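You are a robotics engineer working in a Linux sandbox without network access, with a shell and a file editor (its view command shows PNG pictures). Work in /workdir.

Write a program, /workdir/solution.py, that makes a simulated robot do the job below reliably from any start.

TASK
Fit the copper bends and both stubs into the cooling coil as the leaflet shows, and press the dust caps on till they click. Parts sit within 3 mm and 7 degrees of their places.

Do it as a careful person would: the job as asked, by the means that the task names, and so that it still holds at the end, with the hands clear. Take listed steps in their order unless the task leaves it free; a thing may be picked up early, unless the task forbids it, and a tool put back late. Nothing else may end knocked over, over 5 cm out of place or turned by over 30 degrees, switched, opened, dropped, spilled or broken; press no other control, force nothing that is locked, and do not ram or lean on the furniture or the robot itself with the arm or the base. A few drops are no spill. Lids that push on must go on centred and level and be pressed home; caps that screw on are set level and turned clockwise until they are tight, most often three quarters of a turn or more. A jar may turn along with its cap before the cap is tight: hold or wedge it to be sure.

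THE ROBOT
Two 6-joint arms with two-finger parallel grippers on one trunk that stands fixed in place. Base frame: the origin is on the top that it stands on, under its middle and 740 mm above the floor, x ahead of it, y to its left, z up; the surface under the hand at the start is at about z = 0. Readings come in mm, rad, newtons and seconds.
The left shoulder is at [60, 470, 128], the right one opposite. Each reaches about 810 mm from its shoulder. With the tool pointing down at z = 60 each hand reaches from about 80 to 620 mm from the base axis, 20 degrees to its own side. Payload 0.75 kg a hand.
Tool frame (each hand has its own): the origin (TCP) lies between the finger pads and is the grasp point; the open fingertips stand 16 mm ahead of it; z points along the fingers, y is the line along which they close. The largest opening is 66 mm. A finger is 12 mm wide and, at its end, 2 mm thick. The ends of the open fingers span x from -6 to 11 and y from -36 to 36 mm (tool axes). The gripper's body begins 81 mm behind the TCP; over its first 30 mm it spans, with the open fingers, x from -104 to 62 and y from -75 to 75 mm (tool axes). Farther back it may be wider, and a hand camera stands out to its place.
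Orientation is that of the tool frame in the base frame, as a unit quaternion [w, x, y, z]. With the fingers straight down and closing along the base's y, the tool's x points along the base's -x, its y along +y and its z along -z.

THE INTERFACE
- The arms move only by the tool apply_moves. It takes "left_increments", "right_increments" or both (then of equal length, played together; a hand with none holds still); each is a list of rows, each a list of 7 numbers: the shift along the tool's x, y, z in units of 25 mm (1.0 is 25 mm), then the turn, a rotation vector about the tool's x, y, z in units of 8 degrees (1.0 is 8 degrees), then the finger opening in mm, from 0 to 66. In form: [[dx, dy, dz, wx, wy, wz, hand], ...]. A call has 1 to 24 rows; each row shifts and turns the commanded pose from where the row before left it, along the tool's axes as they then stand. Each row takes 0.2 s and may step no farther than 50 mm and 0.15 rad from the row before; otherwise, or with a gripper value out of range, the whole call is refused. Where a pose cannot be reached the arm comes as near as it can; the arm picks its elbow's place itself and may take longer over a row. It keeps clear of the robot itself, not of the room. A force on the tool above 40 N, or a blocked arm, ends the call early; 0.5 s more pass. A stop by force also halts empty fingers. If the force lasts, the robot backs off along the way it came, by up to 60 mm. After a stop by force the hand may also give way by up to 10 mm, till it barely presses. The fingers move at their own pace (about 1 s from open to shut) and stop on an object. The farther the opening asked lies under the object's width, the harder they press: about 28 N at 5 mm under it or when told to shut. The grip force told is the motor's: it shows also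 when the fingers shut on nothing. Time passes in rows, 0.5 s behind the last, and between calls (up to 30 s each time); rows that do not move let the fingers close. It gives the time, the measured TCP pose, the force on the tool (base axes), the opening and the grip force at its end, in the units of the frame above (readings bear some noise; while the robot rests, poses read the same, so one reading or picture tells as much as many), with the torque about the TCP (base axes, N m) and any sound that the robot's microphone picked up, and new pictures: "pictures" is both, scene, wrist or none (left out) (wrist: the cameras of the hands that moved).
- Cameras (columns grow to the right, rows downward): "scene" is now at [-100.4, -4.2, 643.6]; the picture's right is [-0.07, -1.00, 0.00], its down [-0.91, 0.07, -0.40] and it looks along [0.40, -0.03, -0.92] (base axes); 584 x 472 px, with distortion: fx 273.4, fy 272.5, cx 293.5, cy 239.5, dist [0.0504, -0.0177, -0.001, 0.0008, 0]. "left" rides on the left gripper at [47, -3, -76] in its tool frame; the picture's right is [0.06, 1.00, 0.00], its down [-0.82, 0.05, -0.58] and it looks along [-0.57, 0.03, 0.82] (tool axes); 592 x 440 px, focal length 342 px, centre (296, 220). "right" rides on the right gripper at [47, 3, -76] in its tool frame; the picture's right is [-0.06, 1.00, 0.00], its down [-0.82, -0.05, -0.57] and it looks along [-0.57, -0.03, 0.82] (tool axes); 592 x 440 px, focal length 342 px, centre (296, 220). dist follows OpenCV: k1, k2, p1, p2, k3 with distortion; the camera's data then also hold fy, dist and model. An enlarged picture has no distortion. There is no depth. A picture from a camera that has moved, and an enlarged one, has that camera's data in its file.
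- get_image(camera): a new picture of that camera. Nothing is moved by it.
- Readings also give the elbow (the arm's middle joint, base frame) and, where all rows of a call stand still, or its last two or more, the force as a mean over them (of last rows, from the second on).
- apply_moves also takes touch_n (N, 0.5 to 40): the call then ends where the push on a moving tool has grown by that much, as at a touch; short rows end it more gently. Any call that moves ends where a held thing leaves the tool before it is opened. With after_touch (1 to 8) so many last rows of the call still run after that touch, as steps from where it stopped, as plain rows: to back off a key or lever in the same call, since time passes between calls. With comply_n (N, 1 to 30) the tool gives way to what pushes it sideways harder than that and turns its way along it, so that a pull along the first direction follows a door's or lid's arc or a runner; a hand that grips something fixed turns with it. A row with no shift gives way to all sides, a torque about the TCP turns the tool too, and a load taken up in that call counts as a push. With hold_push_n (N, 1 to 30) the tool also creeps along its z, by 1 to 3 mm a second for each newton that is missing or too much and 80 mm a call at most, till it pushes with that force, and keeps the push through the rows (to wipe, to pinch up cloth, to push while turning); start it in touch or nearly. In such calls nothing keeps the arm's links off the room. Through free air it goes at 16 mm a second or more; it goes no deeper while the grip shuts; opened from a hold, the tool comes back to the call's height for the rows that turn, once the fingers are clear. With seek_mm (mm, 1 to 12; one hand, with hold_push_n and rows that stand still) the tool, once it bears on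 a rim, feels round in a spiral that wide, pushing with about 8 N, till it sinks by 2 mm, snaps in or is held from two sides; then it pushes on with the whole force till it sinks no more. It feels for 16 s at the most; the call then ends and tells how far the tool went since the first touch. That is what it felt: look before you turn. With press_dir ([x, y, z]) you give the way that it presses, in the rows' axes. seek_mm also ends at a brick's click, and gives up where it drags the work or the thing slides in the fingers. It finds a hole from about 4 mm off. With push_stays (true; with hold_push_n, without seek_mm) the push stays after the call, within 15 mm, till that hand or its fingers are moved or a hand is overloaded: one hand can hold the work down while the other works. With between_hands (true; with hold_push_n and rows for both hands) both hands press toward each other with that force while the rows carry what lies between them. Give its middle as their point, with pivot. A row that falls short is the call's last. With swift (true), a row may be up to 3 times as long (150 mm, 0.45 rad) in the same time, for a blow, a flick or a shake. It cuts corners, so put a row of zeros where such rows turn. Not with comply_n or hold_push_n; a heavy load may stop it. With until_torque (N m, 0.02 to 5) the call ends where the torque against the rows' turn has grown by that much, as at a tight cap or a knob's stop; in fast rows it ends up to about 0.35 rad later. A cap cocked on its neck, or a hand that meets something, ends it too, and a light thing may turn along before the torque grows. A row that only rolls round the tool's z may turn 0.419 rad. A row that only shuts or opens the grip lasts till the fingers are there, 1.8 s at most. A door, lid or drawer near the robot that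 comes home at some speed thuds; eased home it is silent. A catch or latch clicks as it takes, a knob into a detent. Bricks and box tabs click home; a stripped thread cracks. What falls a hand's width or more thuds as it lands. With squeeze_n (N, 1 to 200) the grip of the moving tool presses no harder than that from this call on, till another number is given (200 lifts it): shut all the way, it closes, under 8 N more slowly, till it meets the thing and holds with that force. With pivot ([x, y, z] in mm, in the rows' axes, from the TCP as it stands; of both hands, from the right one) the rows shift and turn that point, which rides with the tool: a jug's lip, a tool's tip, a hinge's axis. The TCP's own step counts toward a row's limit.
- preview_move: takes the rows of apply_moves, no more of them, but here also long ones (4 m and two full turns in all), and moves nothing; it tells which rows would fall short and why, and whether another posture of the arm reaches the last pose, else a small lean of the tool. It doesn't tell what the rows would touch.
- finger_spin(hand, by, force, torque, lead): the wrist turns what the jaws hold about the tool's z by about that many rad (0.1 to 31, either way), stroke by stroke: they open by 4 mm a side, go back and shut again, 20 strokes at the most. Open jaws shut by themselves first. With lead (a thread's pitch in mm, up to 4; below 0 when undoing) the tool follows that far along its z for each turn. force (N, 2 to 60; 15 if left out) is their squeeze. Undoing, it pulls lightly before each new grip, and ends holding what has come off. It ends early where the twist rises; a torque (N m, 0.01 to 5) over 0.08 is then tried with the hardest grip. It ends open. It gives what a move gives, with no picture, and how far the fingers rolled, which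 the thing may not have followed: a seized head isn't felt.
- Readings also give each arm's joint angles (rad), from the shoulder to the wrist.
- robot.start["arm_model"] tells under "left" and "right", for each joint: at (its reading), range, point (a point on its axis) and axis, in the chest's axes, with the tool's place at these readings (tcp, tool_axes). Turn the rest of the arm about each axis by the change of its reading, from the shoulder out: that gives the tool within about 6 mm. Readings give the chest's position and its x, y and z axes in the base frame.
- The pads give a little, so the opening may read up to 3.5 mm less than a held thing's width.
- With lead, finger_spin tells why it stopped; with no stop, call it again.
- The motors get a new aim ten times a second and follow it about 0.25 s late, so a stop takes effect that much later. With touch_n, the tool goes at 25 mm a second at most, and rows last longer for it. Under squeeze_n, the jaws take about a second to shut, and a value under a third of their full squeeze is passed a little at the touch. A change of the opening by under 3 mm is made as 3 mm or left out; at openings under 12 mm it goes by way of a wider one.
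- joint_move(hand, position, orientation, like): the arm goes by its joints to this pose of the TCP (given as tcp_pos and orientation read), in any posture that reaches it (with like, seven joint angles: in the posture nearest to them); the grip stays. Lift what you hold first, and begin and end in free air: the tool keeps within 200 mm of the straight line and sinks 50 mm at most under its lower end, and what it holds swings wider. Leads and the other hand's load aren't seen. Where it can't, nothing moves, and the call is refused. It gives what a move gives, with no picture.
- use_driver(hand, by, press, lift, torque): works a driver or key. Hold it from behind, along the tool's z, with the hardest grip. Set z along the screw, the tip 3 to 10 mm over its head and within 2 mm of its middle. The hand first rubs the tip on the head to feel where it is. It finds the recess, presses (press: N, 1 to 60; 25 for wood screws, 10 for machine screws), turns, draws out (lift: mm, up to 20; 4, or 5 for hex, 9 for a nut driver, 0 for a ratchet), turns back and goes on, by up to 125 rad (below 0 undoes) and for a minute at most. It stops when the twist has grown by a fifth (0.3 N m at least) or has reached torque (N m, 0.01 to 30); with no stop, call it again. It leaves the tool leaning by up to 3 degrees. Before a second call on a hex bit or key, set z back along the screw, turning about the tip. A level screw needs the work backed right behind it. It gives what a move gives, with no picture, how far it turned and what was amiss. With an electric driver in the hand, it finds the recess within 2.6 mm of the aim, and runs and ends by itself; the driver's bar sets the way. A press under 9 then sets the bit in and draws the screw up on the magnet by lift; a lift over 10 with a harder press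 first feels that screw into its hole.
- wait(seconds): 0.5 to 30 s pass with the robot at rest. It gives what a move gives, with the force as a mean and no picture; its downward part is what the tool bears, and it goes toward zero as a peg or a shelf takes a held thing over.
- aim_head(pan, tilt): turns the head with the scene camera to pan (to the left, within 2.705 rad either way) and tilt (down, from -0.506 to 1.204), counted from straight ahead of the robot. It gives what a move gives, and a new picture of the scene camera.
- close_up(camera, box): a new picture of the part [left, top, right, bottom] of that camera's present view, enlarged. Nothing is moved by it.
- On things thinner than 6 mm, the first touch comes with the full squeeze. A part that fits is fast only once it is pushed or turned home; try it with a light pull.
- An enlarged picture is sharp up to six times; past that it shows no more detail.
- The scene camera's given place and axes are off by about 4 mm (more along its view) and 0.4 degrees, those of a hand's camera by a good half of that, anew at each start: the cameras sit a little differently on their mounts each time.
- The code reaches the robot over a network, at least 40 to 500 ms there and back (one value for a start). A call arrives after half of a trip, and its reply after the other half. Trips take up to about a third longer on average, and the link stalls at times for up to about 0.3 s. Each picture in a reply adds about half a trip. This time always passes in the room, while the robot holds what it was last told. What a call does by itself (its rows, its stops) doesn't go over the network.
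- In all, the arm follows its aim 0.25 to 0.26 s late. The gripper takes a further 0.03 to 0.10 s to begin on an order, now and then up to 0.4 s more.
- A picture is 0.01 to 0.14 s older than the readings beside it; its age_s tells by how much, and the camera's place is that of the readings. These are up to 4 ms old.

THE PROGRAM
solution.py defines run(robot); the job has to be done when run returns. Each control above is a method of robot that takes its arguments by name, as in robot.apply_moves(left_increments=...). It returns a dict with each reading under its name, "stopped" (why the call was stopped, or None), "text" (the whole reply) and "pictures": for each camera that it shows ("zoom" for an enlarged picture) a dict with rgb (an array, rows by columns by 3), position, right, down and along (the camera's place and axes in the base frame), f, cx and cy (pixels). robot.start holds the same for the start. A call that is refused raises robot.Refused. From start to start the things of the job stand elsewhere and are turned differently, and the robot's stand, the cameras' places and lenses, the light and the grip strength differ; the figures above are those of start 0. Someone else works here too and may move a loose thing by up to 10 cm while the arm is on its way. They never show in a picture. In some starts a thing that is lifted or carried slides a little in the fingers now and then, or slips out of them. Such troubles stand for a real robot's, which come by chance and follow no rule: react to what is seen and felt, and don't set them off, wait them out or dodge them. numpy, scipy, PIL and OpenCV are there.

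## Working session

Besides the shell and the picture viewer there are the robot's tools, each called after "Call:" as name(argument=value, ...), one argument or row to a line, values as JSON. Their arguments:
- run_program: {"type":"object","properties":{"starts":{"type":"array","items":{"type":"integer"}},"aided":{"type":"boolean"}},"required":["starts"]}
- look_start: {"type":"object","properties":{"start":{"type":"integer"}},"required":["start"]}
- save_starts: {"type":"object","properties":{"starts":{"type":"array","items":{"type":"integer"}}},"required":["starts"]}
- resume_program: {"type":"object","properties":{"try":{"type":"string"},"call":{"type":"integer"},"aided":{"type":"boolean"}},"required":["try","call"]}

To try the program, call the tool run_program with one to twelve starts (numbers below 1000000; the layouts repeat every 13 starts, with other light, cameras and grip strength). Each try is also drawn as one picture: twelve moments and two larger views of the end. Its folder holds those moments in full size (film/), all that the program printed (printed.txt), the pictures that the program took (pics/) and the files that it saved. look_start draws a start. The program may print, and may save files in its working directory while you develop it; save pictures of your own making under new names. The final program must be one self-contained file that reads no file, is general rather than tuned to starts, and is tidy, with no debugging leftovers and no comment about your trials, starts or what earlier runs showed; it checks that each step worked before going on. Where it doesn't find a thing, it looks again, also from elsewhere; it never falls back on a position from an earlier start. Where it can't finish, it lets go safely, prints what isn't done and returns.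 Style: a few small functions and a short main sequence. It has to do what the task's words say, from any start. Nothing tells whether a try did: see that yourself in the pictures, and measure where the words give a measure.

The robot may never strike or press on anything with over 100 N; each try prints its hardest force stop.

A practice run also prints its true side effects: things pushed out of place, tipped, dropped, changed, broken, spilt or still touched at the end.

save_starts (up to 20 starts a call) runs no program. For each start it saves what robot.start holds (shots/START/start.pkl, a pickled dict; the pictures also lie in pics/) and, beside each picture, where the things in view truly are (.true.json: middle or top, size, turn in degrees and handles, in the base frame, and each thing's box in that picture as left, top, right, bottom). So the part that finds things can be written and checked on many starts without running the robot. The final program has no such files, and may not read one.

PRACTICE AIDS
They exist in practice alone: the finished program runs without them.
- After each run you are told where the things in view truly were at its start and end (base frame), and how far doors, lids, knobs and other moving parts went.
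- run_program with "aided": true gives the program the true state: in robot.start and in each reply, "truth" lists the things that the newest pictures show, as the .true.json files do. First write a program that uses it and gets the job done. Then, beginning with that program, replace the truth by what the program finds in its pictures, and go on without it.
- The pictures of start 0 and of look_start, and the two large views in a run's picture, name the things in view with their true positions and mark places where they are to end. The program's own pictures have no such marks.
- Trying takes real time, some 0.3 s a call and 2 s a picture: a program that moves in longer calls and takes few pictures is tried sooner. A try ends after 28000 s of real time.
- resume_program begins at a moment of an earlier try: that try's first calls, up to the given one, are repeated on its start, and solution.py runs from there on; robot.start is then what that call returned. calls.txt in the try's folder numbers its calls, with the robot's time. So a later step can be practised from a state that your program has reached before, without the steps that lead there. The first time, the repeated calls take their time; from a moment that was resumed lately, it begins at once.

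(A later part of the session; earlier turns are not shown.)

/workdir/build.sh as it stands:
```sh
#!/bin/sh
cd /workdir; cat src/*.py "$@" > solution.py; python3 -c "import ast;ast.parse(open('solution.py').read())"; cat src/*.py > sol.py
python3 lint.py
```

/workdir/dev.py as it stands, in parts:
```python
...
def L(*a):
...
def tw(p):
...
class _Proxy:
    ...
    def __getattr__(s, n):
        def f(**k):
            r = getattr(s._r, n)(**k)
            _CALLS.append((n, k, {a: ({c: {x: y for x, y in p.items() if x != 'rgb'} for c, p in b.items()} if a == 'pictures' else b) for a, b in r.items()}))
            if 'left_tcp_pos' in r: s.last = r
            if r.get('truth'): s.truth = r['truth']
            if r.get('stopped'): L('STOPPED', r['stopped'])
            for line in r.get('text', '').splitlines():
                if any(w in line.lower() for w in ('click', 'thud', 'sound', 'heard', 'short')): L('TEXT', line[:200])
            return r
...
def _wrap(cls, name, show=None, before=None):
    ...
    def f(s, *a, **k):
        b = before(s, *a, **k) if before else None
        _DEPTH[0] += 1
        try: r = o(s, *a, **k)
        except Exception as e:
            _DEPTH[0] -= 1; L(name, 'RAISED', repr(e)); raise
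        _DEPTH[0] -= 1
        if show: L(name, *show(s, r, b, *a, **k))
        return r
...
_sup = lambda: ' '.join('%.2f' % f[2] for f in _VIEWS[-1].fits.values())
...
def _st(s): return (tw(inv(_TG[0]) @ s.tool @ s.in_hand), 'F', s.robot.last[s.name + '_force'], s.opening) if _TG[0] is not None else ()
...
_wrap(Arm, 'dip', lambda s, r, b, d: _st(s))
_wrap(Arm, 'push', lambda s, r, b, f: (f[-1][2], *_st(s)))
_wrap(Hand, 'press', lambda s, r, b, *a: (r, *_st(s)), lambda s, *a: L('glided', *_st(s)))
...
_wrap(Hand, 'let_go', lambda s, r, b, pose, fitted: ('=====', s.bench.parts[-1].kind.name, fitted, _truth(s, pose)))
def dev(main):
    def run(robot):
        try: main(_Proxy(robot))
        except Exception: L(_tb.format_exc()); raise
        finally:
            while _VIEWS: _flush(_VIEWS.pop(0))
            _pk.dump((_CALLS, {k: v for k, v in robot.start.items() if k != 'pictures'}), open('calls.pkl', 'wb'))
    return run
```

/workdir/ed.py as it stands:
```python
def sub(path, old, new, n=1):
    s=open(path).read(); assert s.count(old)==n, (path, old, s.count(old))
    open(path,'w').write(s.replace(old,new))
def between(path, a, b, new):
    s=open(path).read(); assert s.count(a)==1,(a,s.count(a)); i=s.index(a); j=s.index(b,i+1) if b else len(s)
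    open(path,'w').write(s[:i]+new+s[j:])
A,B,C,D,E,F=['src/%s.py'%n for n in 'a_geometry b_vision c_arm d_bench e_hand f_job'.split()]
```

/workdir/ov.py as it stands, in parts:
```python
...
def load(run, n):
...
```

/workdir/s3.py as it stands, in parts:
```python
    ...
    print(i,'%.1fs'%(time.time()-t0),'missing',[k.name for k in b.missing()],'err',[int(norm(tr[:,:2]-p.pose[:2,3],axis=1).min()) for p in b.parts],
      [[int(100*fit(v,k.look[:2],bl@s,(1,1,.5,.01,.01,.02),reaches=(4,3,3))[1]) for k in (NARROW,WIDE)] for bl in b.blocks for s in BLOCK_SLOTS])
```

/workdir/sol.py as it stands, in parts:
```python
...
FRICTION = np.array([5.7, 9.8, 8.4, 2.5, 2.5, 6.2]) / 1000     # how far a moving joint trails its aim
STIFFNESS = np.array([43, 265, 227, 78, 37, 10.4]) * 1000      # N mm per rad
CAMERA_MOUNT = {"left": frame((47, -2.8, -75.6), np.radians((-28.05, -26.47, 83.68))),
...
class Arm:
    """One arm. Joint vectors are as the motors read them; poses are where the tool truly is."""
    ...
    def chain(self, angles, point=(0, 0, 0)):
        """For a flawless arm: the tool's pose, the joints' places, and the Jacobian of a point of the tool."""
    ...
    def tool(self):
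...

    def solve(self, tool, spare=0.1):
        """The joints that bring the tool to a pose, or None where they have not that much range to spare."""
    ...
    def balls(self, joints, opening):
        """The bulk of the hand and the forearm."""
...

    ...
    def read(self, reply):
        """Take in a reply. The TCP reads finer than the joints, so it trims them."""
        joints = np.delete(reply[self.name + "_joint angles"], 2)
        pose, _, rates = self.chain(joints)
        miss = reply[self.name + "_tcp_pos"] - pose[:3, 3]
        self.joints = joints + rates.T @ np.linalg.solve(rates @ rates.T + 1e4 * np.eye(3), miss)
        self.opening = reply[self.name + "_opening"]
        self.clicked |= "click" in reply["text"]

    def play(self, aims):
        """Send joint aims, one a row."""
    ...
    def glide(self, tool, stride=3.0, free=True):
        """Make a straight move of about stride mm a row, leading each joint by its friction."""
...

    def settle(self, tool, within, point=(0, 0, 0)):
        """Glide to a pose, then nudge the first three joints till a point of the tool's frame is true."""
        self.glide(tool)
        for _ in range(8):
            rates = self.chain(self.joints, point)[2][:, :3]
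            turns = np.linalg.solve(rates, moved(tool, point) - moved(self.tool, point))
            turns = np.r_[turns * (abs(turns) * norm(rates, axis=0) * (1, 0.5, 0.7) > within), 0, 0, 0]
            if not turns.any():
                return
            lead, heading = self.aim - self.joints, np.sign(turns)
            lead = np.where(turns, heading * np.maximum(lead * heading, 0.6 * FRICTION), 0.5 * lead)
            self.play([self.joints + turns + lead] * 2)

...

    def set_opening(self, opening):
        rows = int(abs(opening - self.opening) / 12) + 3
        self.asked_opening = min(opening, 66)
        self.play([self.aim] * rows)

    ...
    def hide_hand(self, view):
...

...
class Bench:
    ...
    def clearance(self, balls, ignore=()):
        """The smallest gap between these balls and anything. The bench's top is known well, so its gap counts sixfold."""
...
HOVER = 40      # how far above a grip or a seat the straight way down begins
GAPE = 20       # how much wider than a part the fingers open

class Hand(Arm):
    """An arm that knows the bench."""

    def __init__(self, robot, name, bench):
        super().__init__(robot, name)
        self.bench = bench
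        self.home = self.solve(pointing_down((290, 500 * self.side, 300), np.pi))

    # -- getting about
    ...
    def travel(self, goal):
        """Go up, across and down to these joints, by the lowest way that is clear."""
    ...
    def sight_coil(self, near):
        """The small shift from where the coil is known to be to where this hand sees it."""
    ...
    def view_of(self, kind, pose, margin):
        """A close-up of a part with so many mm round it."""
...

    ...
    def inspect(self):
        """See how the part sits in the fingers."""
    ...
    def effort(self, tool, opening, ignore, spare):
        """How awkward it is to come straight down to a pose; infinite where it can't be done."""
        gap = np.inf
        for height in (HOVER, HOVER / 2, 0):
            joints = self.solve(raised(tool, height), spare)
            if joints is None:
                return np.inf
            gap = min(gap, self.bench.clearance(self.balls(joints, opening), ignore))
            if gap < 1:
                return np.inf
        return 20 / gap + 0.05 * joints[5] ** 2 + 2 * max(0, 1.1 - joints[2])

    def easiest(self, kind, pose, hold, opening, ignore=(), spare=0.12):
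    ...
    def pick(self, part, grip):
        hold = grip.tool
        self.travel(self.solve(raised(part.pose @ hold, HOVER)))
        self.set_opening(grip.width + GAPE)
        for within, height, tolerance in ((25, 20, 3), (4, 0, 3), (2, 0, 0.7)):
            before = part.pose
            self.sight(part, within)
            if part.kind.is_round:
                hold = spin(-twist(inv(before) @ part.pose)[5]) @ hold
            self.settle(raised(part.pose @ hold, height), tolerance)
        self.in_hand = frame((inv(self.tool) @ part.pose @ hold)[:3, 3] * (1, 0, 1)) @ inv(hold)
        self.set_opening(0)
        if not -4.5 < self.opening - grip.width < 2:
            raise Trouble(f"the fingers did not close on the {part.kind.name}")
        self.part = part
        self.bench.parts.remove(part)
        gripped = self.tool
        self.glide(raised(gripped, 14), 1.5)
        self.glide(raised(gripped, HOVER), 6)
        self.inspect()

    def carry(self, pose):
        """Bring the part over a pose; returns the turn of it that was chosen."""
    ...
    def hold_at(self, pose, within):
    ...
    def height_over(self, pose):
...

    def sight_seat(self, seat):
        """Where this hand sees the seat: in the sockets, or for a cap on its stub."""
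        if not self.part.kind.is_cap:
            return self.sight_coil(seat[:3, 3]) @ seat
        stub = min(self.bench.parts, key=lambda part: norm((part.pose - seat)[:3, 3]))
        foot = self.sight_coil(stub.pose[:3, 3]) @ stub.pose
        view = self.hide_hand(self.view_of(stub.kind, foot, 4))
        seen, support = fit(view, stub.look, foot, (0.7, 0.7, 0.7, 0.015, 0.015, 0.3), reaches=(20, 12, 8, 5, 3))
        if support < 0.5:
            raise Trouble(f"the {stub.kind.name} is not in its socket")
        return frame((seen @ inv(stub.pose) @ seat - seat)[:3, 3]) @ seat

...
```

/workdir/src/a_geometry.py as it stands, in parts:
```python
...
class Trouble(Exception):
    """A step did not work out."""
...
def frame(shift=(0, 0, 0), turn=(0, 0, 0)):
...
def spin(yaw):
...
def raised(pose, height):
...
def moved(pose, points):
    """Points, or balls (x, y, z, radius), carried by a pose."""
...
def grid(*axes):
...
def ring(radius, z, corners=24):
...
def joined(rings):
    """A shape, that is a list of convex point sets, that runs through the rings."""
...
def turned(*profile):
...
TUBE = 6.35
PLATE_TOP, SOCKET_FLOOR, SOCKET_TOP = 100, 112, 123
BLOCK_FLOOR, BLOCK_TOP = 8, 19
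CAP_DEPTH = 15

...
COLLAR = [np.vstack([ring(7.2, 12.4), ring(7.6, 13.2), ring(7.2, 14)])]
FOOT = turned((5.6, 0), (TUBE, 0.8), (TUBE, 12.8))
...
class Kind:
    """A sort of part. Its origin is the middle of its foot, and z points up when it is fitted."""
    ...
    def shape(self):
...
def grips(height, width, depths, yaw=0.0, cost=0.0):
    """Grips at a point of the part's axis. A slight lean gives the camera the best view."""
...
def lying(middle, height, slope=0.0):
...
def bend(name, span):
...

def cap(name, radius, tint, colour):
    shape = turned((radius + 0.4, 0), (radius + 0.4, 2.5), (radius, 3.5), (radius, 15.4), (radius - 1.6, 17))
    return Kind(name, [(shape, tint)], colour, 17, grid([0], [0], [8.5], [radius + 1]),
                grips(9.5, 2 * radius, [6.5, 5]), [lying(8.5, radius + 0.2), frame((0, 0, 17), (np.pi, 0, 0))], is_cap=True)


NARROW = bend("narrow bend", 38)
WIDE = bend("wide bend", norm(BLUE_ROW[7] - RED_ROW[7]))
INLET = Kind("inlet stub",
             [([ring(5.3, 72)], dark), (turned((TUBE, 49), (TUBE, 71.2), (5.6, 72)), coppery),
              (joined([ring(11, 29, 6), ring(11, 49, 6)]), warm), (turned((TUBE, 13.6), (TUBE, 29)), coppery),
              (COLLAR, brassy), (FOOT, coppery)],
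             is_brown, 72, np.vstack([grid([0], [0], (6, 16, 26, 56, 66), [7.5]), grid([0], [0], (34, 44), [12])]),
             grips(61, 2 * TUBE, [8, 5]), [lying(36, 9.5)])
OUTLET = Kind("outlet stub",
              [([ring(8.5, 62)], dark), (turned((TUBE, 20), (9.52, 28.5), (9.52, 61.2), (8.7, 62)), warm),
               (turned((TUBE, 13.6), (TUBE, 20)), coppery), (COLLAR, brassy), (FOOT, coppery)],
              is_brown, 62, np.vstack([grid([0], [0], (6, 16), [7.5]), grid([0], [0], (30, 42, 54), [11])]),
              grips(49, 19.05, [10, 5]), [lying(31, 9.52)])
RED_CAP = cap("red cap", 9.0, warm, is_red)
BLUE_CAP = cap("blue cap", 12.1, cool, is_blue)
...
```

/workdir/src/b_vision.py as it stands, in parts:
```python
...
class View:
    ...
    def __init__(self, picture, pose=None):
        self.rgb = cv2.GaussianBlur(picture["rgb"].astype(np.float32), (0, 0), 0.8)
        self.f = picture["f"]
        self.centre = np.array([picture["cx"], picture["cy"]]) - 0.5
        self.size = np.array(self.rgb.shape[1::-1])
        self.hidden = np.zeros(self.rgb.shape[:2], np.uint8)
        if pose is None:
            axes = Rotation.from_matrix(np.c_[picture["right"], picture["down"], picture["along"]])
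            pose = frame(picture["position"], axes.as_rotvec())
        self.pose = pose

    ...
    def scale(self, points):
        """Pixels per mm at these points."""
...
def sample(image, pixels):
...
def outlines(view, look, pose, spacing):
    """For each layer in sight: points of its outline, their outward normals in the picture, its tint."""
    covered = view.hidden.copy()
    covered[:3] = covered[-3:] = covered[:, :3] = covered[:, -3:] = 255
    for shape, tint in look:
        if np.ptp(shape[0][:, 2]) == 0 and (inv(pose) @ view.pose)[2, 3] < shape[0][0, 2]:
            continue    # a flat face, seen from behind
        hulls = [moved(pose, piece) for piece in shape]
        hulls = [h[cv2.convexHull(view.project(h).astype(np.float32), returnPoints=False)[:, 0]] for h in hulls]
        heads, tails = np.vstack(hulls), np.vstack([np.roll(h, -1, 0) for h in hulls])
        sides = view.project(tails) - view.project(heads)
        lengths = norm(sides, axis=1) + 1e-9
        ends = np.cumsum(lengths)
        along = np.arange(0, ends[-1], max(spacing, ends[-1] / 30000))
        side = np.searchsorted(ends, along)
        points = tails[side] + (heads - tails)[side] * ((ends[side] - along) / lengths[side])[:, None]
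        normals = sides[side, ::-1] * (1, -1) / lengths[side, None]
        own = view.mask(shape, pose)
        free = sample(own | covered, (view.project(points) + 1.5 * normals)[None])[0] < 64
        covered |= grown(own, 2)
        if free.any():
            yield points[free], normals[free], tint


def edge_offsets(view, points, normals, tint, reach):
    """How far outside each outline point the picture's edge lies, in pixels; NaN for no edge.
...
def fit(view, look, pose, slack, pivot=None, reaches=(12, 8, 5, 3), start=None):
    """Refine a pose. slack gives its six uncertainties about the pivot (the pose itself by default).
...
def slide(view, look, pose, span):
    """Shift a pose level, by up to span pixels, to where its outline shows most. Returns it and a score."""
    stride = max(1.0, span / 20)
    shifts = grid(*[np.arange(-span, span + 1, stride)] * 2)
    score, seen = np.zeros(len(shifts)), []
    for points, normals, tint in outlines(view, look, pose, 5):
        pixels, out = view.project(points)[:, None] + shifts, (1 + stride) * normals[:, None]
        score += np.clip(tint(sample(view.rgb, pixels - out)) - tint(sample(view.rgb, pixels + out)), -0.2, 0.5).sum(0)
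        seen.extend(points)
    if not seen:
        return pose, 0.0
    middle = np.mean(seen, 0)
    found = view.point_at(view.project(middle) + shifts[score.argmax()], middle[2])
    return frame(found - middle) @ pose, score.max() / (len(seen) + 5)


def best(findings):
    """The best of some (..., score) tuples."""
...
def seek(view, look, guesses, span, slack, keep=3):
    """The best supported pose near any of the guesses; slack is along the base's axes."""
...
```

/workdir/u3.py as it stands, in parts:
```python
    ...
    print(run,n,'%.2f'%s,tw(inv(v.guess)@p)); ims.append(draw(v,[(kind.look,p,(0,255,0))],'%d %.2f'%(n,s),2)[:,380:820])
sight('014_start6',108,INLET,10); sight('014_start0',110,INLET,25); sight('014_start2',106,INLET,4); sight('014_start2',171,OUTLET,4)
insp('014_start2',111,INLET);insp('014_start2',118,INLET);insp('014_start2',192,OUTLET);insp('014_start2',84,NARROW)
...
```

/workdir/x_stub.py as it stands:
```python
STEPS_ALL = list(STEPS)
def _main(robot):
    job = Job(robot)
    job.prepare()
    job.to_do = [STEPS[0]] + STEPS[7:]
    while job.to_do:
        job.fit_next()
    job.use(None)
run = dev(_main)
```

View /workdir/tmp/m.png

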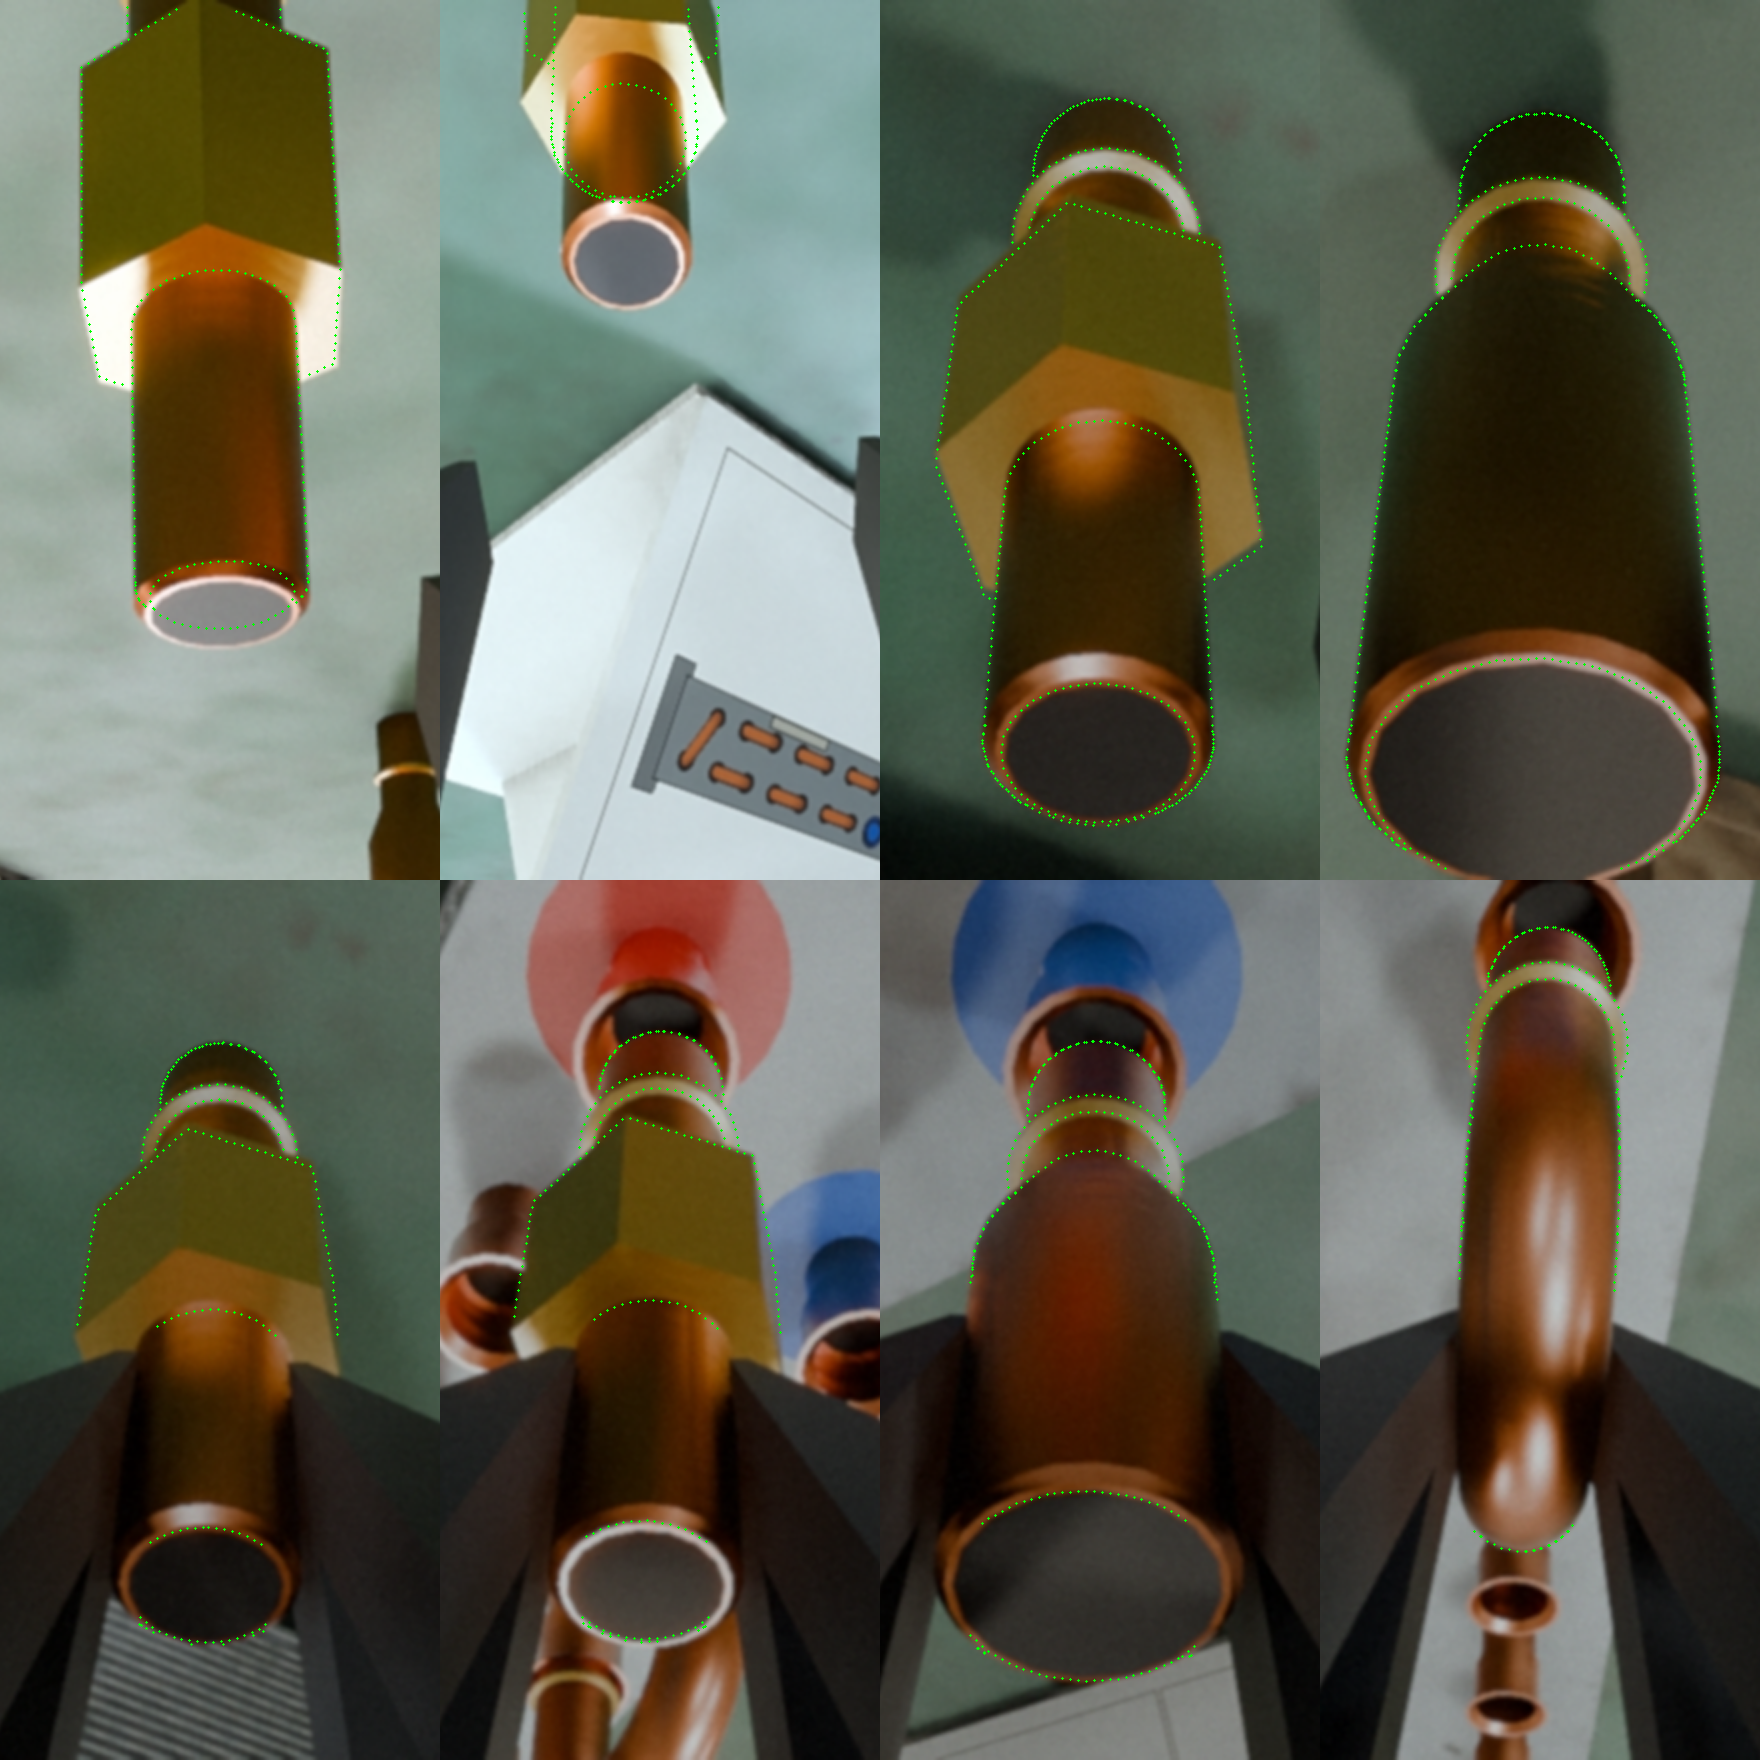

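```bash
cd /workdir && cat > u4.py <<'E'
from ov import *
def inlet(b=5.3,z0=29,z1=49,r=11,h=72):
    return [([ring(b, h)], dark), (turned((TUBE, z1), (TUBE, h-.8), (5.6, h)), coppery),(joined([ring(r, z0, 6), ring(r, z1, 6)]), warm), (turned((TUBE, 13.6), (TUBE, z0)), coppery),(COLLAR, brassy), (FOOT, coppery)]
def outlet(b=8.5,z0=20,z1=28.5,r=9.52,h=62):
    return [([ring(b, h)], dark), (turned((TUBE,13.6),(TUBE, z0), (r, z1), (r, h-.8), (r-.8, h)), coppery), (COLLAR, brassy), (FOOT, coppery)]
def cost(lk,V):
    c=[]
    for v in V:
        p,s=fit(v,lk,v.p,(5,5,3,.01,.01,.2),frame(v.p[:3,3]),(8,5,3,3))
        o=np.concatenate([edge_offsets(v,*l,4) for l in outlines(v,lk,p,3)])
        c.append(np.mean(np.minimum(np.nan_to_num(abs(o),nan=9),2.5)))
    return np.mean(c)
for f,x,names in ((inlet,dict(b=5.15,z0=28,z1=48,r=10.9,h=72),[('014_start6',108),('014_start2',102),('014_start2',106),('014_start2',111),('014_start2',118)]),(outlet,dict(b=8.3,z0=20,z1=28.5,r=9.52,h=62),[('014_start2',n) for n in (139,143,171,182,192)])):
    V=[load(*n) for n in names]
    for v in V:
        g=v.guess; v.p=seek(v,f(**x),[frame(g[:3,3],(0,0,t))@frame(-g[:3,3])@g for t in (0,-.35,.35)],15,(5,5,1.5,.003,.003,.2))[0]
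    for it in range(2):
      for k in x:
        st={'b':.1,'r':.08}.get(k,.4); cs=[cost(f(**{**x,k:x[k]+d*st}),V) for d in range(-2,3)]
        x[k]+=(np.argmin(cs)-2)*st; it and print(k,round(x[k],2),np.round(cs,3).tolist())
E
python3 u4.py
```

```text
b 5.55 [0.915, 0.9, 0.919, 0.903, 0.896]
z0 28.0 [0.997, 0.989, 0.896, 0.844, 0.893]
z1 48.4 [0.923, 0.851, 0.844, 0.889, 0.865]
r 11.06 [0.96, 0.883, 0.844, 0.863, 0.924]
h 72.4 [0.934, 0.872, 0.844, 0.872, 0.911]
b 8.3 [0.716, 0.624, 0.544, 0.531, 0.547]
z0 18.4 [0.531, 0.538, 0.531, 0.537, 0.537]
z1 27.7 [0.603, 0.531, 0.531, 0.586, 0.627]
r 9.52 [0.715, 0.596, 0.531, 0.537, 0.615]
h 61.6 [0.66, 0.57, 0.531, 0.548, 0.621]
```

```bash
cd /workdir && python3 - <<'E'
import pickle
C,S=pickle.load(open('runs/014_start2/calls.pkl','rb'))
for i in (260,280,281,282):
    print(i,[t for t in C[i-1][2].get('truth',[]) if t['name'] in('red dust cap','inlet stub')])
print(C[275][2]['text']); print(C[279][2]['text']); print([k for k in C[275][2]])
E
```

```text
260 [{'name': 'inlet stub', 'centre': [201.0, 216.0, 148.0], 'size': [21.0, 21.0, 72.0], 'yaw': 105.0, 'tilt': 0, 'foot_top_z': [112.0, 184.0]}, {'name': 'red dust cap', 'centre': [202.0, 218.0, 204.0], 'size': [19.0, 19.0, 17.0], 'yaw': -175.0, 'tilt': 1, 'foot_top_z': [195.0, 213.0]}]
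280 [{'name': 'inlet stub', 'centre': [196.0, 228.0, 176.0], 'size': [21.0, 21.0, 72.0], 'yaw': 100.0, 'tilt': 15, 'foot_top_z': [138.0, 214.0]}, {'name': 'red dust cap', 'centre': [193.0, 236.0, 207.0], 'size': [19.0, 19.0, 17.0], 'yaw': -174.0, 'tilt': 15, 'foot_top_z': [196.0, 218.0]}]
281 [{'name': 'inlet stub', 'centre': [196.0, 228.0, 176.0], 'size': [21.0, 21.0, 72.0], 'yaw': 100.0, 'tilt': 15, 'foot_top_z': [138.0, 214.0]}, {'name': 'red dust cap', 'centre': [193.0, 236.0, 207.0], 'size': [19.0, 19.0, 17.0], 'yaw': -174.0, 'tilt': 15, 'foot_top_z': [196.0, 218.0]}]
282 [{'name': 'inlet stub', 'centre': [196.0, 228.0, 176.0], 'size': [21.0, 21.0, 72.0], 'yaw': 100.0, 'tilt': 15, 'foot_top_z': [138.0, 214.0]}, {'name': 'red dust cap', 'centre': [193.0, 236.0, 207.0], 'size': [19.0, 19.0, 17.0], 'yaw': -174.0, 'tilt': 15, 'foot_top_z': [196.0, 218.0]}]
clock: 481.1
left_tcp_pos: [190.6, 222.2, 188.9]
left_orientation: [0.08, 0.562, 0.822, -0.051]
left_force: [5.6, -9.5, 24.6]
left_mean force: [6.05, -10.38, 23.62]
left_ft_torque: [-0.28, -0.03, -0.03]
left_opening: 17.4
left_finger_force: 32.6
left_joint angles: [1.073, -0.374, 0.0, 2.093, 0.019, 1.236, -0.133]
left_elbow: [34.0, 518.1, 429.0]
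right_tcp_pos: [296.9, -501.4, 302.1]
right_orientation: [0.002, 0.001, 1.0, 0.002]
right_force: [1.2, 0.2, 0.3]
right_mean force: [0.95, 0.13, 0.26]
right_ft_torque: [0.01, 0.03, -0.05]
right_opening: 37.2
right_finger_force: 0.1
right_joint angles: [-0.136, -0.37, 0.0, 1.696, 0.003, 1.813, -0.134]
right_elbow: [8.1, -463.1, 428.9]
left joints allow a turn about the tool's z of: [2.793, -3.142]
chest position: [0.0, -0.1, 128.1]
chest axes: [[1.0, 0.0, 0.0001], [0.0, 1.0, 0.0002], [-0.0001, -0.0002, 1.0]]
head pan, tilt: [0.0, 1.201]
heard: snap
2.99 times; it has an f, cx and cy of its own
['stopped', 'text', 'clock', 'left_tcp_pos', 'left_orientation', 'left_force', 'left_mean force', 'left_ft_torque', 'left_opening', 'left_finger_force', 'left_joint angles', 'left_elbow', 'right_tcp_pos', 'right_orientation', 'right_force', 'right_mean force', 'right_ft_torque', 'right_opening', 'right_finger_force', 'right_joint angles', 'right_elbow', "left joints allow a turn about the tool's z of", 'chest position', 'chest axes', 'head pan, tilt', 'heard', 'truth', 'pictures']
```

```bash
cd /workdir && python3 - <<'E'
from ed import *
between(A,'INLET = Kind(','RED_CAP = cap(','''INLET = Kind("inlet stub",
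             [([ring(5.2, 72)], dark), (turned((TUBE, 48), (TUBE, 71.2), (5.6, 72)), coppery),
              (joined([ring(11, 28, 6), ring(11, 48, 6)]), warm), (turned((TUBE, 13.6), (TUBE, 28)), coppery),
              (COLLAR, brassy), (FOOT, coppery)],
             is_brown, 72, np.vstack([grid([0], [0], (6, 16, 26, 56, 66), [7.5]), grid([0], [0], (33, 43), [12])]),
             grips(61, 2 * TUBE, [8, 5]), [lying(36, 9.5)])
OUTLET = Kind("outlet stub",
              [([ring(8.3, 62)], dark), (turned((TUBE, 13.6), (TUBE, 20), (9.52, 28), (9.52, 61.2), (8.7, 62)), coppery),
               (COLLAR, brassy), (FOOT, coppery)],
              is_brown, 62, np.vstack([grid([0], [0], (6, 16), [7.5]), grid([0], [0], (30, 42, 54), [11])]),
              grips(49, 19.05, [10, 5]), [lying(31, 9.52)])
''')
between(A,'def cap(name','NARROW = bend(','''def cap(name, radius, tint, colour):
    body = turned((radius + 0.4, 0), (radius + 0.4, 2.5), (radius, 3.5), (radius, 15.4), (radius - 1.6, 17))
    rests = [lying(8.5, radius + 0.2), frame((0, 0, 17), (np.pi, 0, 0))]
    return Kind(name, [([ring(radius - 1.6, 17)], pale), (body, tint)], colour, 17, grid([0], [0], [8.5], [radius + 1]),
                grips(9.5, 2 * radius, [6.5, 5]), rests, is_cap=True)


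''')
sub(A,'CAP_DEPTH = 15','CAP_DEPTH = 13')
sub(B,'''        self.hidden = np.zeros(self.rgb.shape[:2], np.uint8)
''','''        self.hidden = np.pad(np.zeros(self.size[::-1] - 6, np.uint8), 3, constant_values=255)
''')
sub(B,'''    covered[:3] = covered[-3:] = covered[:, :3] = covered[:, -3:] = 255
''','')
sub(B,'''        score += np.clip(tint(sample(view.rgb, pixels - out)) - tint(sample(view.rgb, pixels + out)), -0.2, 0.5).sum(0)
''','''        fall = tint(sample(view.rgb, pixels - out)) - tint(sample(view.rgb, pixels + out))
        score += (np.clip(fall, -0.2, 0.5) * (sample(view.hidden, pixels) == 0)).sum(0)
''')
sub(C,'STIFFNESS = np.array([43, 265, 227, 78, 37, 10.4]) * 1000      # N mm per rad','STIFFNESS = np.array([200, 200, 200, 100, 100, 100]) * 1000     # N mm per rad')
sub(C,'self.clicked |= "click" in reply["text"]','self.clicked |= any(sound in str(reply.get("heard")) for sound in ("snap", "click"))')
between(C,'    def settle(','    def set_opening','''    def resting_aim(self):
        """An aim under which the first three joints creep on less."""
        return np.r_[(self.aim + self.joints)[:3] / 2, self.aim[3:]]

    def settle(self, tool, within, point=(0, 0, 0)):
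        """Glide to a pose, then nudge the first three joints till a point of the tool's frame is true."""
        self.glide(tool)
        for _ in range(8):
            rates = self.chain(self.joints, point)[2][:, :3]
            turns = np.linalg.solve(rates, moved(tool, point) - moved(self.tool, point))
            turns = np.r_[turns * (abs(turns) * norm(rates * [[1], [1], [0.3]], axis=0) > within), 0, 0, 0]
            if not turns.any():
                return
            lead = np.sign(turns) * np.maximum((self.aim - self.joints) * np.sign(turns), 0.6 * FRICTION)
            self.play([np.where(turns, self.joints + turns + lead, self.resting_aim())] * 2)

    def dip(self, depth):
        """Lower the tool by the shoulder alone, which disturbs it least sideways."""
        turn = -depth / self.chain(self.joints)[2][2, 1] + FRICTION[1]
        aims = np.tile(self.resting_aim(), (5, 1))
        aims[:, 1] = self.joints[1] + turn * np.array((0.4, 0.6, 0.8, 1, 1))
        self.play(aims)

    def push(self, tool, point, most):
        """Press down with a point of the tool, harder and harder till something clicks, steering against drift."""
        steer = np.zeros(6)
        for force in range(6, most + 1, 3):
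            sunk = (moved(self.tool, point) - moved(tool, point))[2]
            true = self.solve(raised(tool, sunk), 0)
            if self.clicked or true is None or sunk < -12:
                return
            steer += 0.7 * (true - self.joints)
            twists = -force * self.chain(self.joints, point)[2][2] / STIFFNESS
            aim = true + steer + twists + FRICTION * np.clip(twists / 0.02, -1, 1)
            self.play([(self.aim + aim) / 2] + [aim] * 3)

    def relax(self):
        self.play([self.joints] * 2)

''')
sub(E,'''class Hand(Arm):''','''def backed(tool, height):
    """A tool's pose, drawn back along the fingers till it is that much higher."""
    return tool @ frame((0, 0, height / min(tool[2, 2], -0.5)))


class Hand(Arm):''')
sub(E,'''        """How awkward it is to come straight down to a pose; infinite where it can't be done."""
        gap = np.inf
        for height in (HOVER, HOVER / 2, 0):
            joints = self.solve(raised(tool, height), spare)
            if joints is None:
                return np.inf
            gap = min(gap, self.bench.clearance(self.balls(joints, opening), ignore))
            if gap < 1:
                return np.inf
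        return 20 / gap + 0.05 * joints[5] ** 2 + 2 * max(0, 1.1 - joints[2])
''','''        """How awkward it is to come down to a pose; infinite where it can't be done."""
        stops = []
        for pose in (tool, raised(tool, HOVER), backed(tool, HOVER), raised(tool, HOVER / 2)):
            stops.append(self.solve(pose, spare))
            if stops[-1] is None:
                return np.inf
        gap = self.bench.clearance(np.vstack([self.balls(joints, opening) for joints in stops]), ignore)
        return 20 / gap + 0.05 * stops[0][5] ** 2 + 2 * max(0, 1.1 - stops[0][2]) if gap > 1 else np.inf
''')
sub(E,'self.travel(self.solve(raised(part.pose @ hold, HOVER)))','self.travel(self.solve(backed(part.pose @ hold, HOVER)))')
sub(E,'self.settle(raised(part.pose @ hold, height), tolerance)','self.settle(backed(part.pose @ hold, height), tolerance)')
between(E,'    def sight_seat(',None,'''    def sight_fitted(self, part):
        """Where this hand sees a fitted part, and where that part's seat."""
        seat = self.sight_coil(part.pose[:3, 3]) @ part.pose
        view = self.hide_hand(self.view_of(part.kind, seat, 8))
        if part.kind.is_cap:
            guesses, slack = [slide(view, part.look, seat, 10 * view.scale(seat[:3, 3]))[0]], (3, 3, 2, 0.04, 0.04, 0.01)
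        else:
            turns = (0, -0.35, 0.35) if part.kind is INLET else [0]
            guesses = [raised(seat, height) @ spin(turn) for height in (0, 3, 6, 10) for turn in turns]
            slack = (0.4, 0.4, 4, 0.03, 0.03, 0.3 if part.kind.is_round else 0.01)
        seen, support = best(fit(view, part.look, seat, slack, start=guess) for guess in guesses)
        if support < 0.5:
            raise Trouble(f"the {part.kind.name} is not in its place")
        return seen, seat

    def sight_seat(self, seat):
        """Where this hand sees the seat: in the sockets, or for a cap on its stub."""
        if not self.part.kind.is_cap:
            return self.sight_coil(seat[:3, 3]) @ seat
        stub = min(self.bench.parts, key=lambda part: norm((part.pose - seat)[:3, 3]))
        return frame((self.sight_fitted(stub)[0] @ inv(stub.pose) @ seat - seat)[:3, 3]) @ seat

    def lower(self, target, depth):
        """Lower the part in short steps, so that it never presses hard. Tells whether it has gone well in."""
        self.dip(self.height_over(target) - depth + 4)
        for _ in range(4):
            height = self.height_over(target)
            if height < 1:
                break
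            self.glide(raised(target, max(height - 6, -2)) @ inv(self.in_hand), 1.2, free=False)
            if self.height_over(target) > height - 1:
                break
        self.relax()
        return self.height_over(target) < depth - 5.5

    def insert(self, seat):
        part = self.part
        depth = CAP_DEPTH if part.kind.is_cap else SOCKET_TOP - SOCKET_FLOOR
        seat = seat @ self.carry(seat)
        for offset in (0, 0, 1.5, -1.5):
            for height, tolerance in ((8, 3), (3, 0.5)):
                self.inspect()
                target = frame(self.tool[:3, 0] * (offset, offset, 0)) @ self.sight_seat(seat)
                self.hold_at(raised(target, depth + height), tolerance)
            self.clicked = False
            if self.lower(target, depth):
                self.let_go(seat)
                return self.press_home(part)
            self.glide(raised(self.tool, depth + 10 - self.height_over(target)), 2)
        raise Trouble(f"the {part.kind.name} does not go in")

    def press_home(self, part):
        """See that a part is home. Till it is, or till a cap has clicked, press on it with the shut fingertips."""
        for most in (30, 36, None) if part.kind.is_cap else (9, 15, None):
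            seen, seat = self.sight_fitted(part)
            part.fitted = self.clicked if part.kind.is_cap else (seen - seat)[2, 3] < 2
            if part.fitted:
                return
            if most is None:
                raise Trouble(f"the {part.kind.name} does not go home")
            above, opening = self.tool, self.opening
            tip = (3.7 - 5 * np.clip(20 * above[2, 0], -1, 1), 0, 15.4)
            touch = frame(moved(seen, (0, 0, part.kind.height)) - moved(above, tip)) @ above
            self.set_opening(0)
            self.settle(raised(touch, 4), 0.8, tip)
            self.glide(raised(touch, -3), 1.2, free=False)
            self.push(touch, tip, most)
            self.glide(above)
            self.set_opening(opening)

    def set_down(self, spot):
        spot = spot @ self.carry(spot)
        self.inspect()
        self.hold_at(raised(spot, 4), 1.5)
        self.dip(self.height_over(spot) + 3)
        self.relax()
        self.let_go(frame((self.tool @ self.in_hand - spot)[:3, 3] * (1, 1, 0)) @ spot)

    def let_go(self, pose):
        self.set_opening(self.opening + GAPE)
        self.part.pose = pose
        self.bench.parts.append(self.part)
        self.part = None
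        self.glide(backed(self.tool, HOVER - 5), 5)
''')
sub('dev.py',"('click', 'thud', 'sound', 'heard', 'short')","('heard', 'short')")
between('dev.py',"_wrap(Arm, 'push'",'def dev(main)','''_play = Arm.play
def _pl(s, aims):
    _play(s, aims)
    if _PUSH: L('  push', moved(s.tool, _PUSH[1]) - moved(*_PUSH), 'F', s.robot.last[s.name + '_force'])
    if _LOW: L('  low', *_st(s))
Arm.play = _pl; _PUSH = []; _LOW = []
_wrap(Arm, 'push', lambda s, r, b, *a: (_PUSH.clear(), s.clicked), lambda s, t, p, m: _PUSH.extend([t, p]))
_wrap(Hand, 'lower', lambda s, r, b, *a: (_LOW.clear(), r)[1:], lambda s, *a: _LOW.append(1))
def _truth(s, pose):
    T = getattr(s.robot, '__dict__', {}).get('truth')
    if T: t = min(T, key=lambda t: norm(np.array(t['centre']) - pose[:3, 3] - (0, 0, 15))); return [t[k] for k in ('name', 'centre', 'yaw', 'tilt', 'foot_top_z')]
_wrap(Hand, 'sight_fitted', lambda s, r, b, part: (part.kind.name, _sup(), tw(inv(r[1]) @ r[0]), _truth(s, part.pose)))
_wrap(Hand, 'press_home', lambda s, r, b, part: ('=====', part.kind.name, _truth(s, part.pose)))
''')
sub('dev.py',"_DEPTH[0] -= 1; L(name, 'RAISED'","_DEPTH[0] -= 1; _PUSH.clear(); _LOW.clear(); L(name, 'RAISED'")
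E
./build.sh dev.py x_stub.py; sed -i 's/k.look\[:2\]/k.look[:-1]/; s/print(i,/print("\\n",i,/' s3.py;  python3 s3.py 2>&1 | cut -c1-330
```

```text
long lines [237, 677, 777, 778, 796, 1073]
    COIL [118. -18.  -2.] 0.81    LEAFLET [338.  23.  -0.] 0.95    BLOCK [ 117. -294.   -0.] 0.87    BLOCK [143. 271.   0.] 0.92    BLOCK [ 657. -429.   -0.] 0.52   rec outlet stub [214.  65.   0.] 1.0 1.51   rec inlet stub [ 245. -246.    0.] 1.0 1.79   rec red cap [ 205. -399.   -0.] 1.0 1.89   rec blue cap [ 234. -129.   -0.]
 0 4.5s missing [] err [10, 10, 10, 10, 10, 10, 10, 12, 10, 12, 10] [[13, 30], [46, 93], [83, 43], [85, 51], [87, 51], [85, 49], [86, 53], [90, 50]]
    COIL [226. -28.   1.] 0.86    LEAFLET [-66. -27.   0.] 0.91    BLOCK [  53. -278.    0.] 0.98    BLOCK [107. 258.  -0.] 0.84   rec outlet stub [110. 154.   0.] 1.0 1.76   rec inlet stub [304. 305.   0.] 1.0 1.84   rec blue cap [221. 391.  -0.] 1.0 1.89
 1 9.3s missing ['red cap'] err [4, 3, 3, 4, 4, 4, 4, 4, 5, 3] [[89, 47], [91, 55], [91, 64], [90, 52], [87, 57], [93, 44], [52, 94], [23, 32]]
    COIL [224.  71.   0.] 0.82    LEAFLET [453. 198.  -0.] 0.94    BLOCK [-164. -307.    0.] 0.59    BLOCK [ 173. -210.   -0.] 0.94    BLOCK [295. 363.  -0.] 0.83   rec inlet stub [337.  82.   0.] 1.0 1.53   rec outlet stub [ 355. -128.    0.] 1.0 1.86   rec red cap [389. -78.  -0.] 1.0 1.95   rec blue cap [ 157. -326.   -0.] 1.
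 2 9.5s missing [] err [4, 4, 3, 4, 4, 4, 4, 4, 4, 4, 3] [[0, 16], [38, 91], [92, 38], [90, 39], [82, 6], [85, 31], [90, 50], [92, 47]]
    COIL [223.  72.   6.] 0.84    LEAFLET [471.  23.   0.] 1.0    BLOCK [ 313. -211.   -0.] 0.88    BLOCK [332. 365.  -0.] 0.87   rec inlet stub [331. -92.   0.] 1.0 1.71   rec outlet stub [390.  66.   0.] 1.0 1.83   rec red cap [ 118. -208.   -0.] 1.0 1.89   rec blue cap [ 403. -121.   -0.] 1.0 1.9
 3 7.6s missing [] err [2, 1, 1, 1, 1, 1, 1, 1, 1, 1, 2] [[6, 14], [28, 90], [83, 14], [85, 13], [80, 2], [80, 18], [81, 18], [81, 23]]
    COIL [222.  75.   3.] 0.81    LEAFLET [441. 115.  -0.] 0.98    BLOCK [-165.  294.   -0.] 0.66    BLOCK [ 259. -226.   -0.] 0.87    BLOCK [287. 364.   0.] 0.81   rec outlet stub [386. -55.   0.] 1.0 1.81   rec inlet stub [ 367. -234.    0.] 1.0 1.83   rec red cap [ 489. -188.   -0.] 1.0 1.94
 4 4.6s missing ['blue cap'] err [1, 1, 1, 2, 2, 2, 2, 2, 2, 2] [[11, 25], [57, 91], [90, 34], [90, 43], [90, 52], [90, 50], [88, 44], [91, 47]]
    COIL [266.  73.  -5.] 0.83    LEAFLET [536. 157.  -0.] 0.99    BLOCK [293. 389.  -0.] 0.88    BLOCK [ 389. -181.   -0.] 0.8   rec inlet stub [ 176. -174.    0.] 1.0 1.78   rec outlet stub [389. 120.  -0.] 1.0 1.65   rec red cap [150.  -5.  -0.] 1.0 1.87   rec blue cap [ 265. -219.   -0.] 1.0 1.94
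 5 8.9s missing [] err [6, 6, 6, 5, 7, 8, 8, 6, 6, 7, 6] [[86, 9], [81, 12], [79, 39], [84, 19], [6, 11], [37, 92], [87, 15], [85, 25]]
    COIL [273.  19.  -8.] 0.81    LEAFLET [558. 125.  -1.] 0.99    BLOCK [ 198. -247.   -0.] 0.87    BLOCK [247. 329.  -0.] 0.83   rec inlet stub [ 371. -242.    0.] 1.0 1.8   rec outlet stub [426. -48.   0.] 1.0 1.85   rec red cap [ 511. -138.   -0.] 1.0 1.93   rec blue cap [ 547. -229.   -0.] 1.0 1.94
 6 8.1s missing [] err [5, 6, 6, 5, 5, 4, 4, 5, 5, 4, 5] [[5, 23], [19, 95], [91, 46], [93, 52], [84, 14], [77, 21], [80, 13], [87, 14]]
    COIL [220.  73.  -3.] 0.82    LEAFLET [460.  13.  -0.] 0.99    BLOCK [-168. -305.    0.] 0.6    BLOCK [-166.  294.   -0.] 0.69    BLOCK [219. 344.  -0.] 0.91    BLOCK [ 260. -193.   -0.] 0.88   rec outlet stub [ 343. -107.    0.] 1.0 1.8   rec outlet stub [396. 125.   0.] 1.0 1.68   rec red cap [  66. -288.   -0.] 1.0 1.92  
 7 6.8s missing ['inlet stub'] err [3, 3, 2, 3, 3, 3, 3, 4, 3, 3] [[84, 44], [85, 44], [92, 52], [93, 46], [0, 12], [25, 92], [89, 32], [91, 37]]
    COIL [220.  73.   8.] 0.82    LEAFLET [465.  34.  -0.] 1.0    BLOCK [-168.  292.    0.] 0.69    BLOCK [-167. -301.    0.] 0.58    BLOCK [ 232. -211.   -0.] 0.95    BLOCK [335. 365.  -0.] 0.87   rec outlet stub [ 71. -73.  -0.] 1.0 1.62   rec inlet stub [ 319. -109.    0.] 1.0 1.8   rec red cap [356. -41.  -0.] 1.0 1.96   rec
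 8 8.6s missing [] err [2, 2, 2, 4, 4, 4, 4, 3, 1, 2, 2] [[3, 14], [22, 97], [94, 48], [89, 48], [88, 11], [83, 16], [81, 17], [88, 18]]
    COIL [276.  66.  -5.] 0.8    LEAFLET [505. 151.  -0.] 1.0    BLOCK [316. 368.  -0.] 0.8    BLOCK [ 352. -186.   -0.] 0.88   rec inlet stub [ 103. -155.    0.] 1.0 1.7   rec outlet stub [ 177. -224.   -0.] 1.0 1.83   rec red cap [ 560. -125.   -0.] 1.0 1.91   rec blue cap [ 238. -303.   -0.] 1.0 1.91
 9 7.3s missing [] err [9, 9, 8, 9, 9, 9, 8, 9, 9, 8, 8] [[81, 9], [82, 16], [84, 13], [87, 14], [5, 14], [26, 89], [90, 13], [83, 17]]
    COIL [229.  74.   6.] 0.82    LEAFLET [486. 149.   0.] 0.92    BLOCK [ 257. -209.   -0.] 0.93    BLOCK [276. 383.  -0.] 0.72   rec inlet stub [   1. -130.    0.] 1.0 1.7   rec outlet stub [ 392. -134.    0.] 1.0 1.82   rec red cap [ 519. -134.   -0.] 1.0 1.95   rec blue cap [ 448. -278.   -0.] 1.0 1.94
 10 7.5s missing [] err [6, 6, 6, 5, 5, 5, 5, 7, 6, 6, 6] [[6, 16], [23, 92], [82, 8], [86, 11], [92, 47], [90, 45], [88, 44], [90, 50]]
    COIL [220.  79.   4.] 0.83    LEAFLET [510.  60.  -0.] 1.0    BLOCK [-167. -298.    0.] 0.61    BLOCK [-166.  298.   -0.] 0.7    BLOCK [ 270. -223.   -0.] 0.92    BLOCK [392. 333.   0.] 0.77   rec inlet stub [325.  19.   0.] 1.0 1.55   rec outlet stub [388.  -5.   0.] 1.0 1.62   rec blue cap [403. -80.  -0.] 1.0 1.91
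 11 4.6s missing ['red cap'] err [6, 5, 6, 5, 5, 5, 5, 6, 5, 6] [[3, 21], [56, 94], [92, 36], [90, 43], [93, 42], [92, 44], [92, 51], [91, 56]]
```

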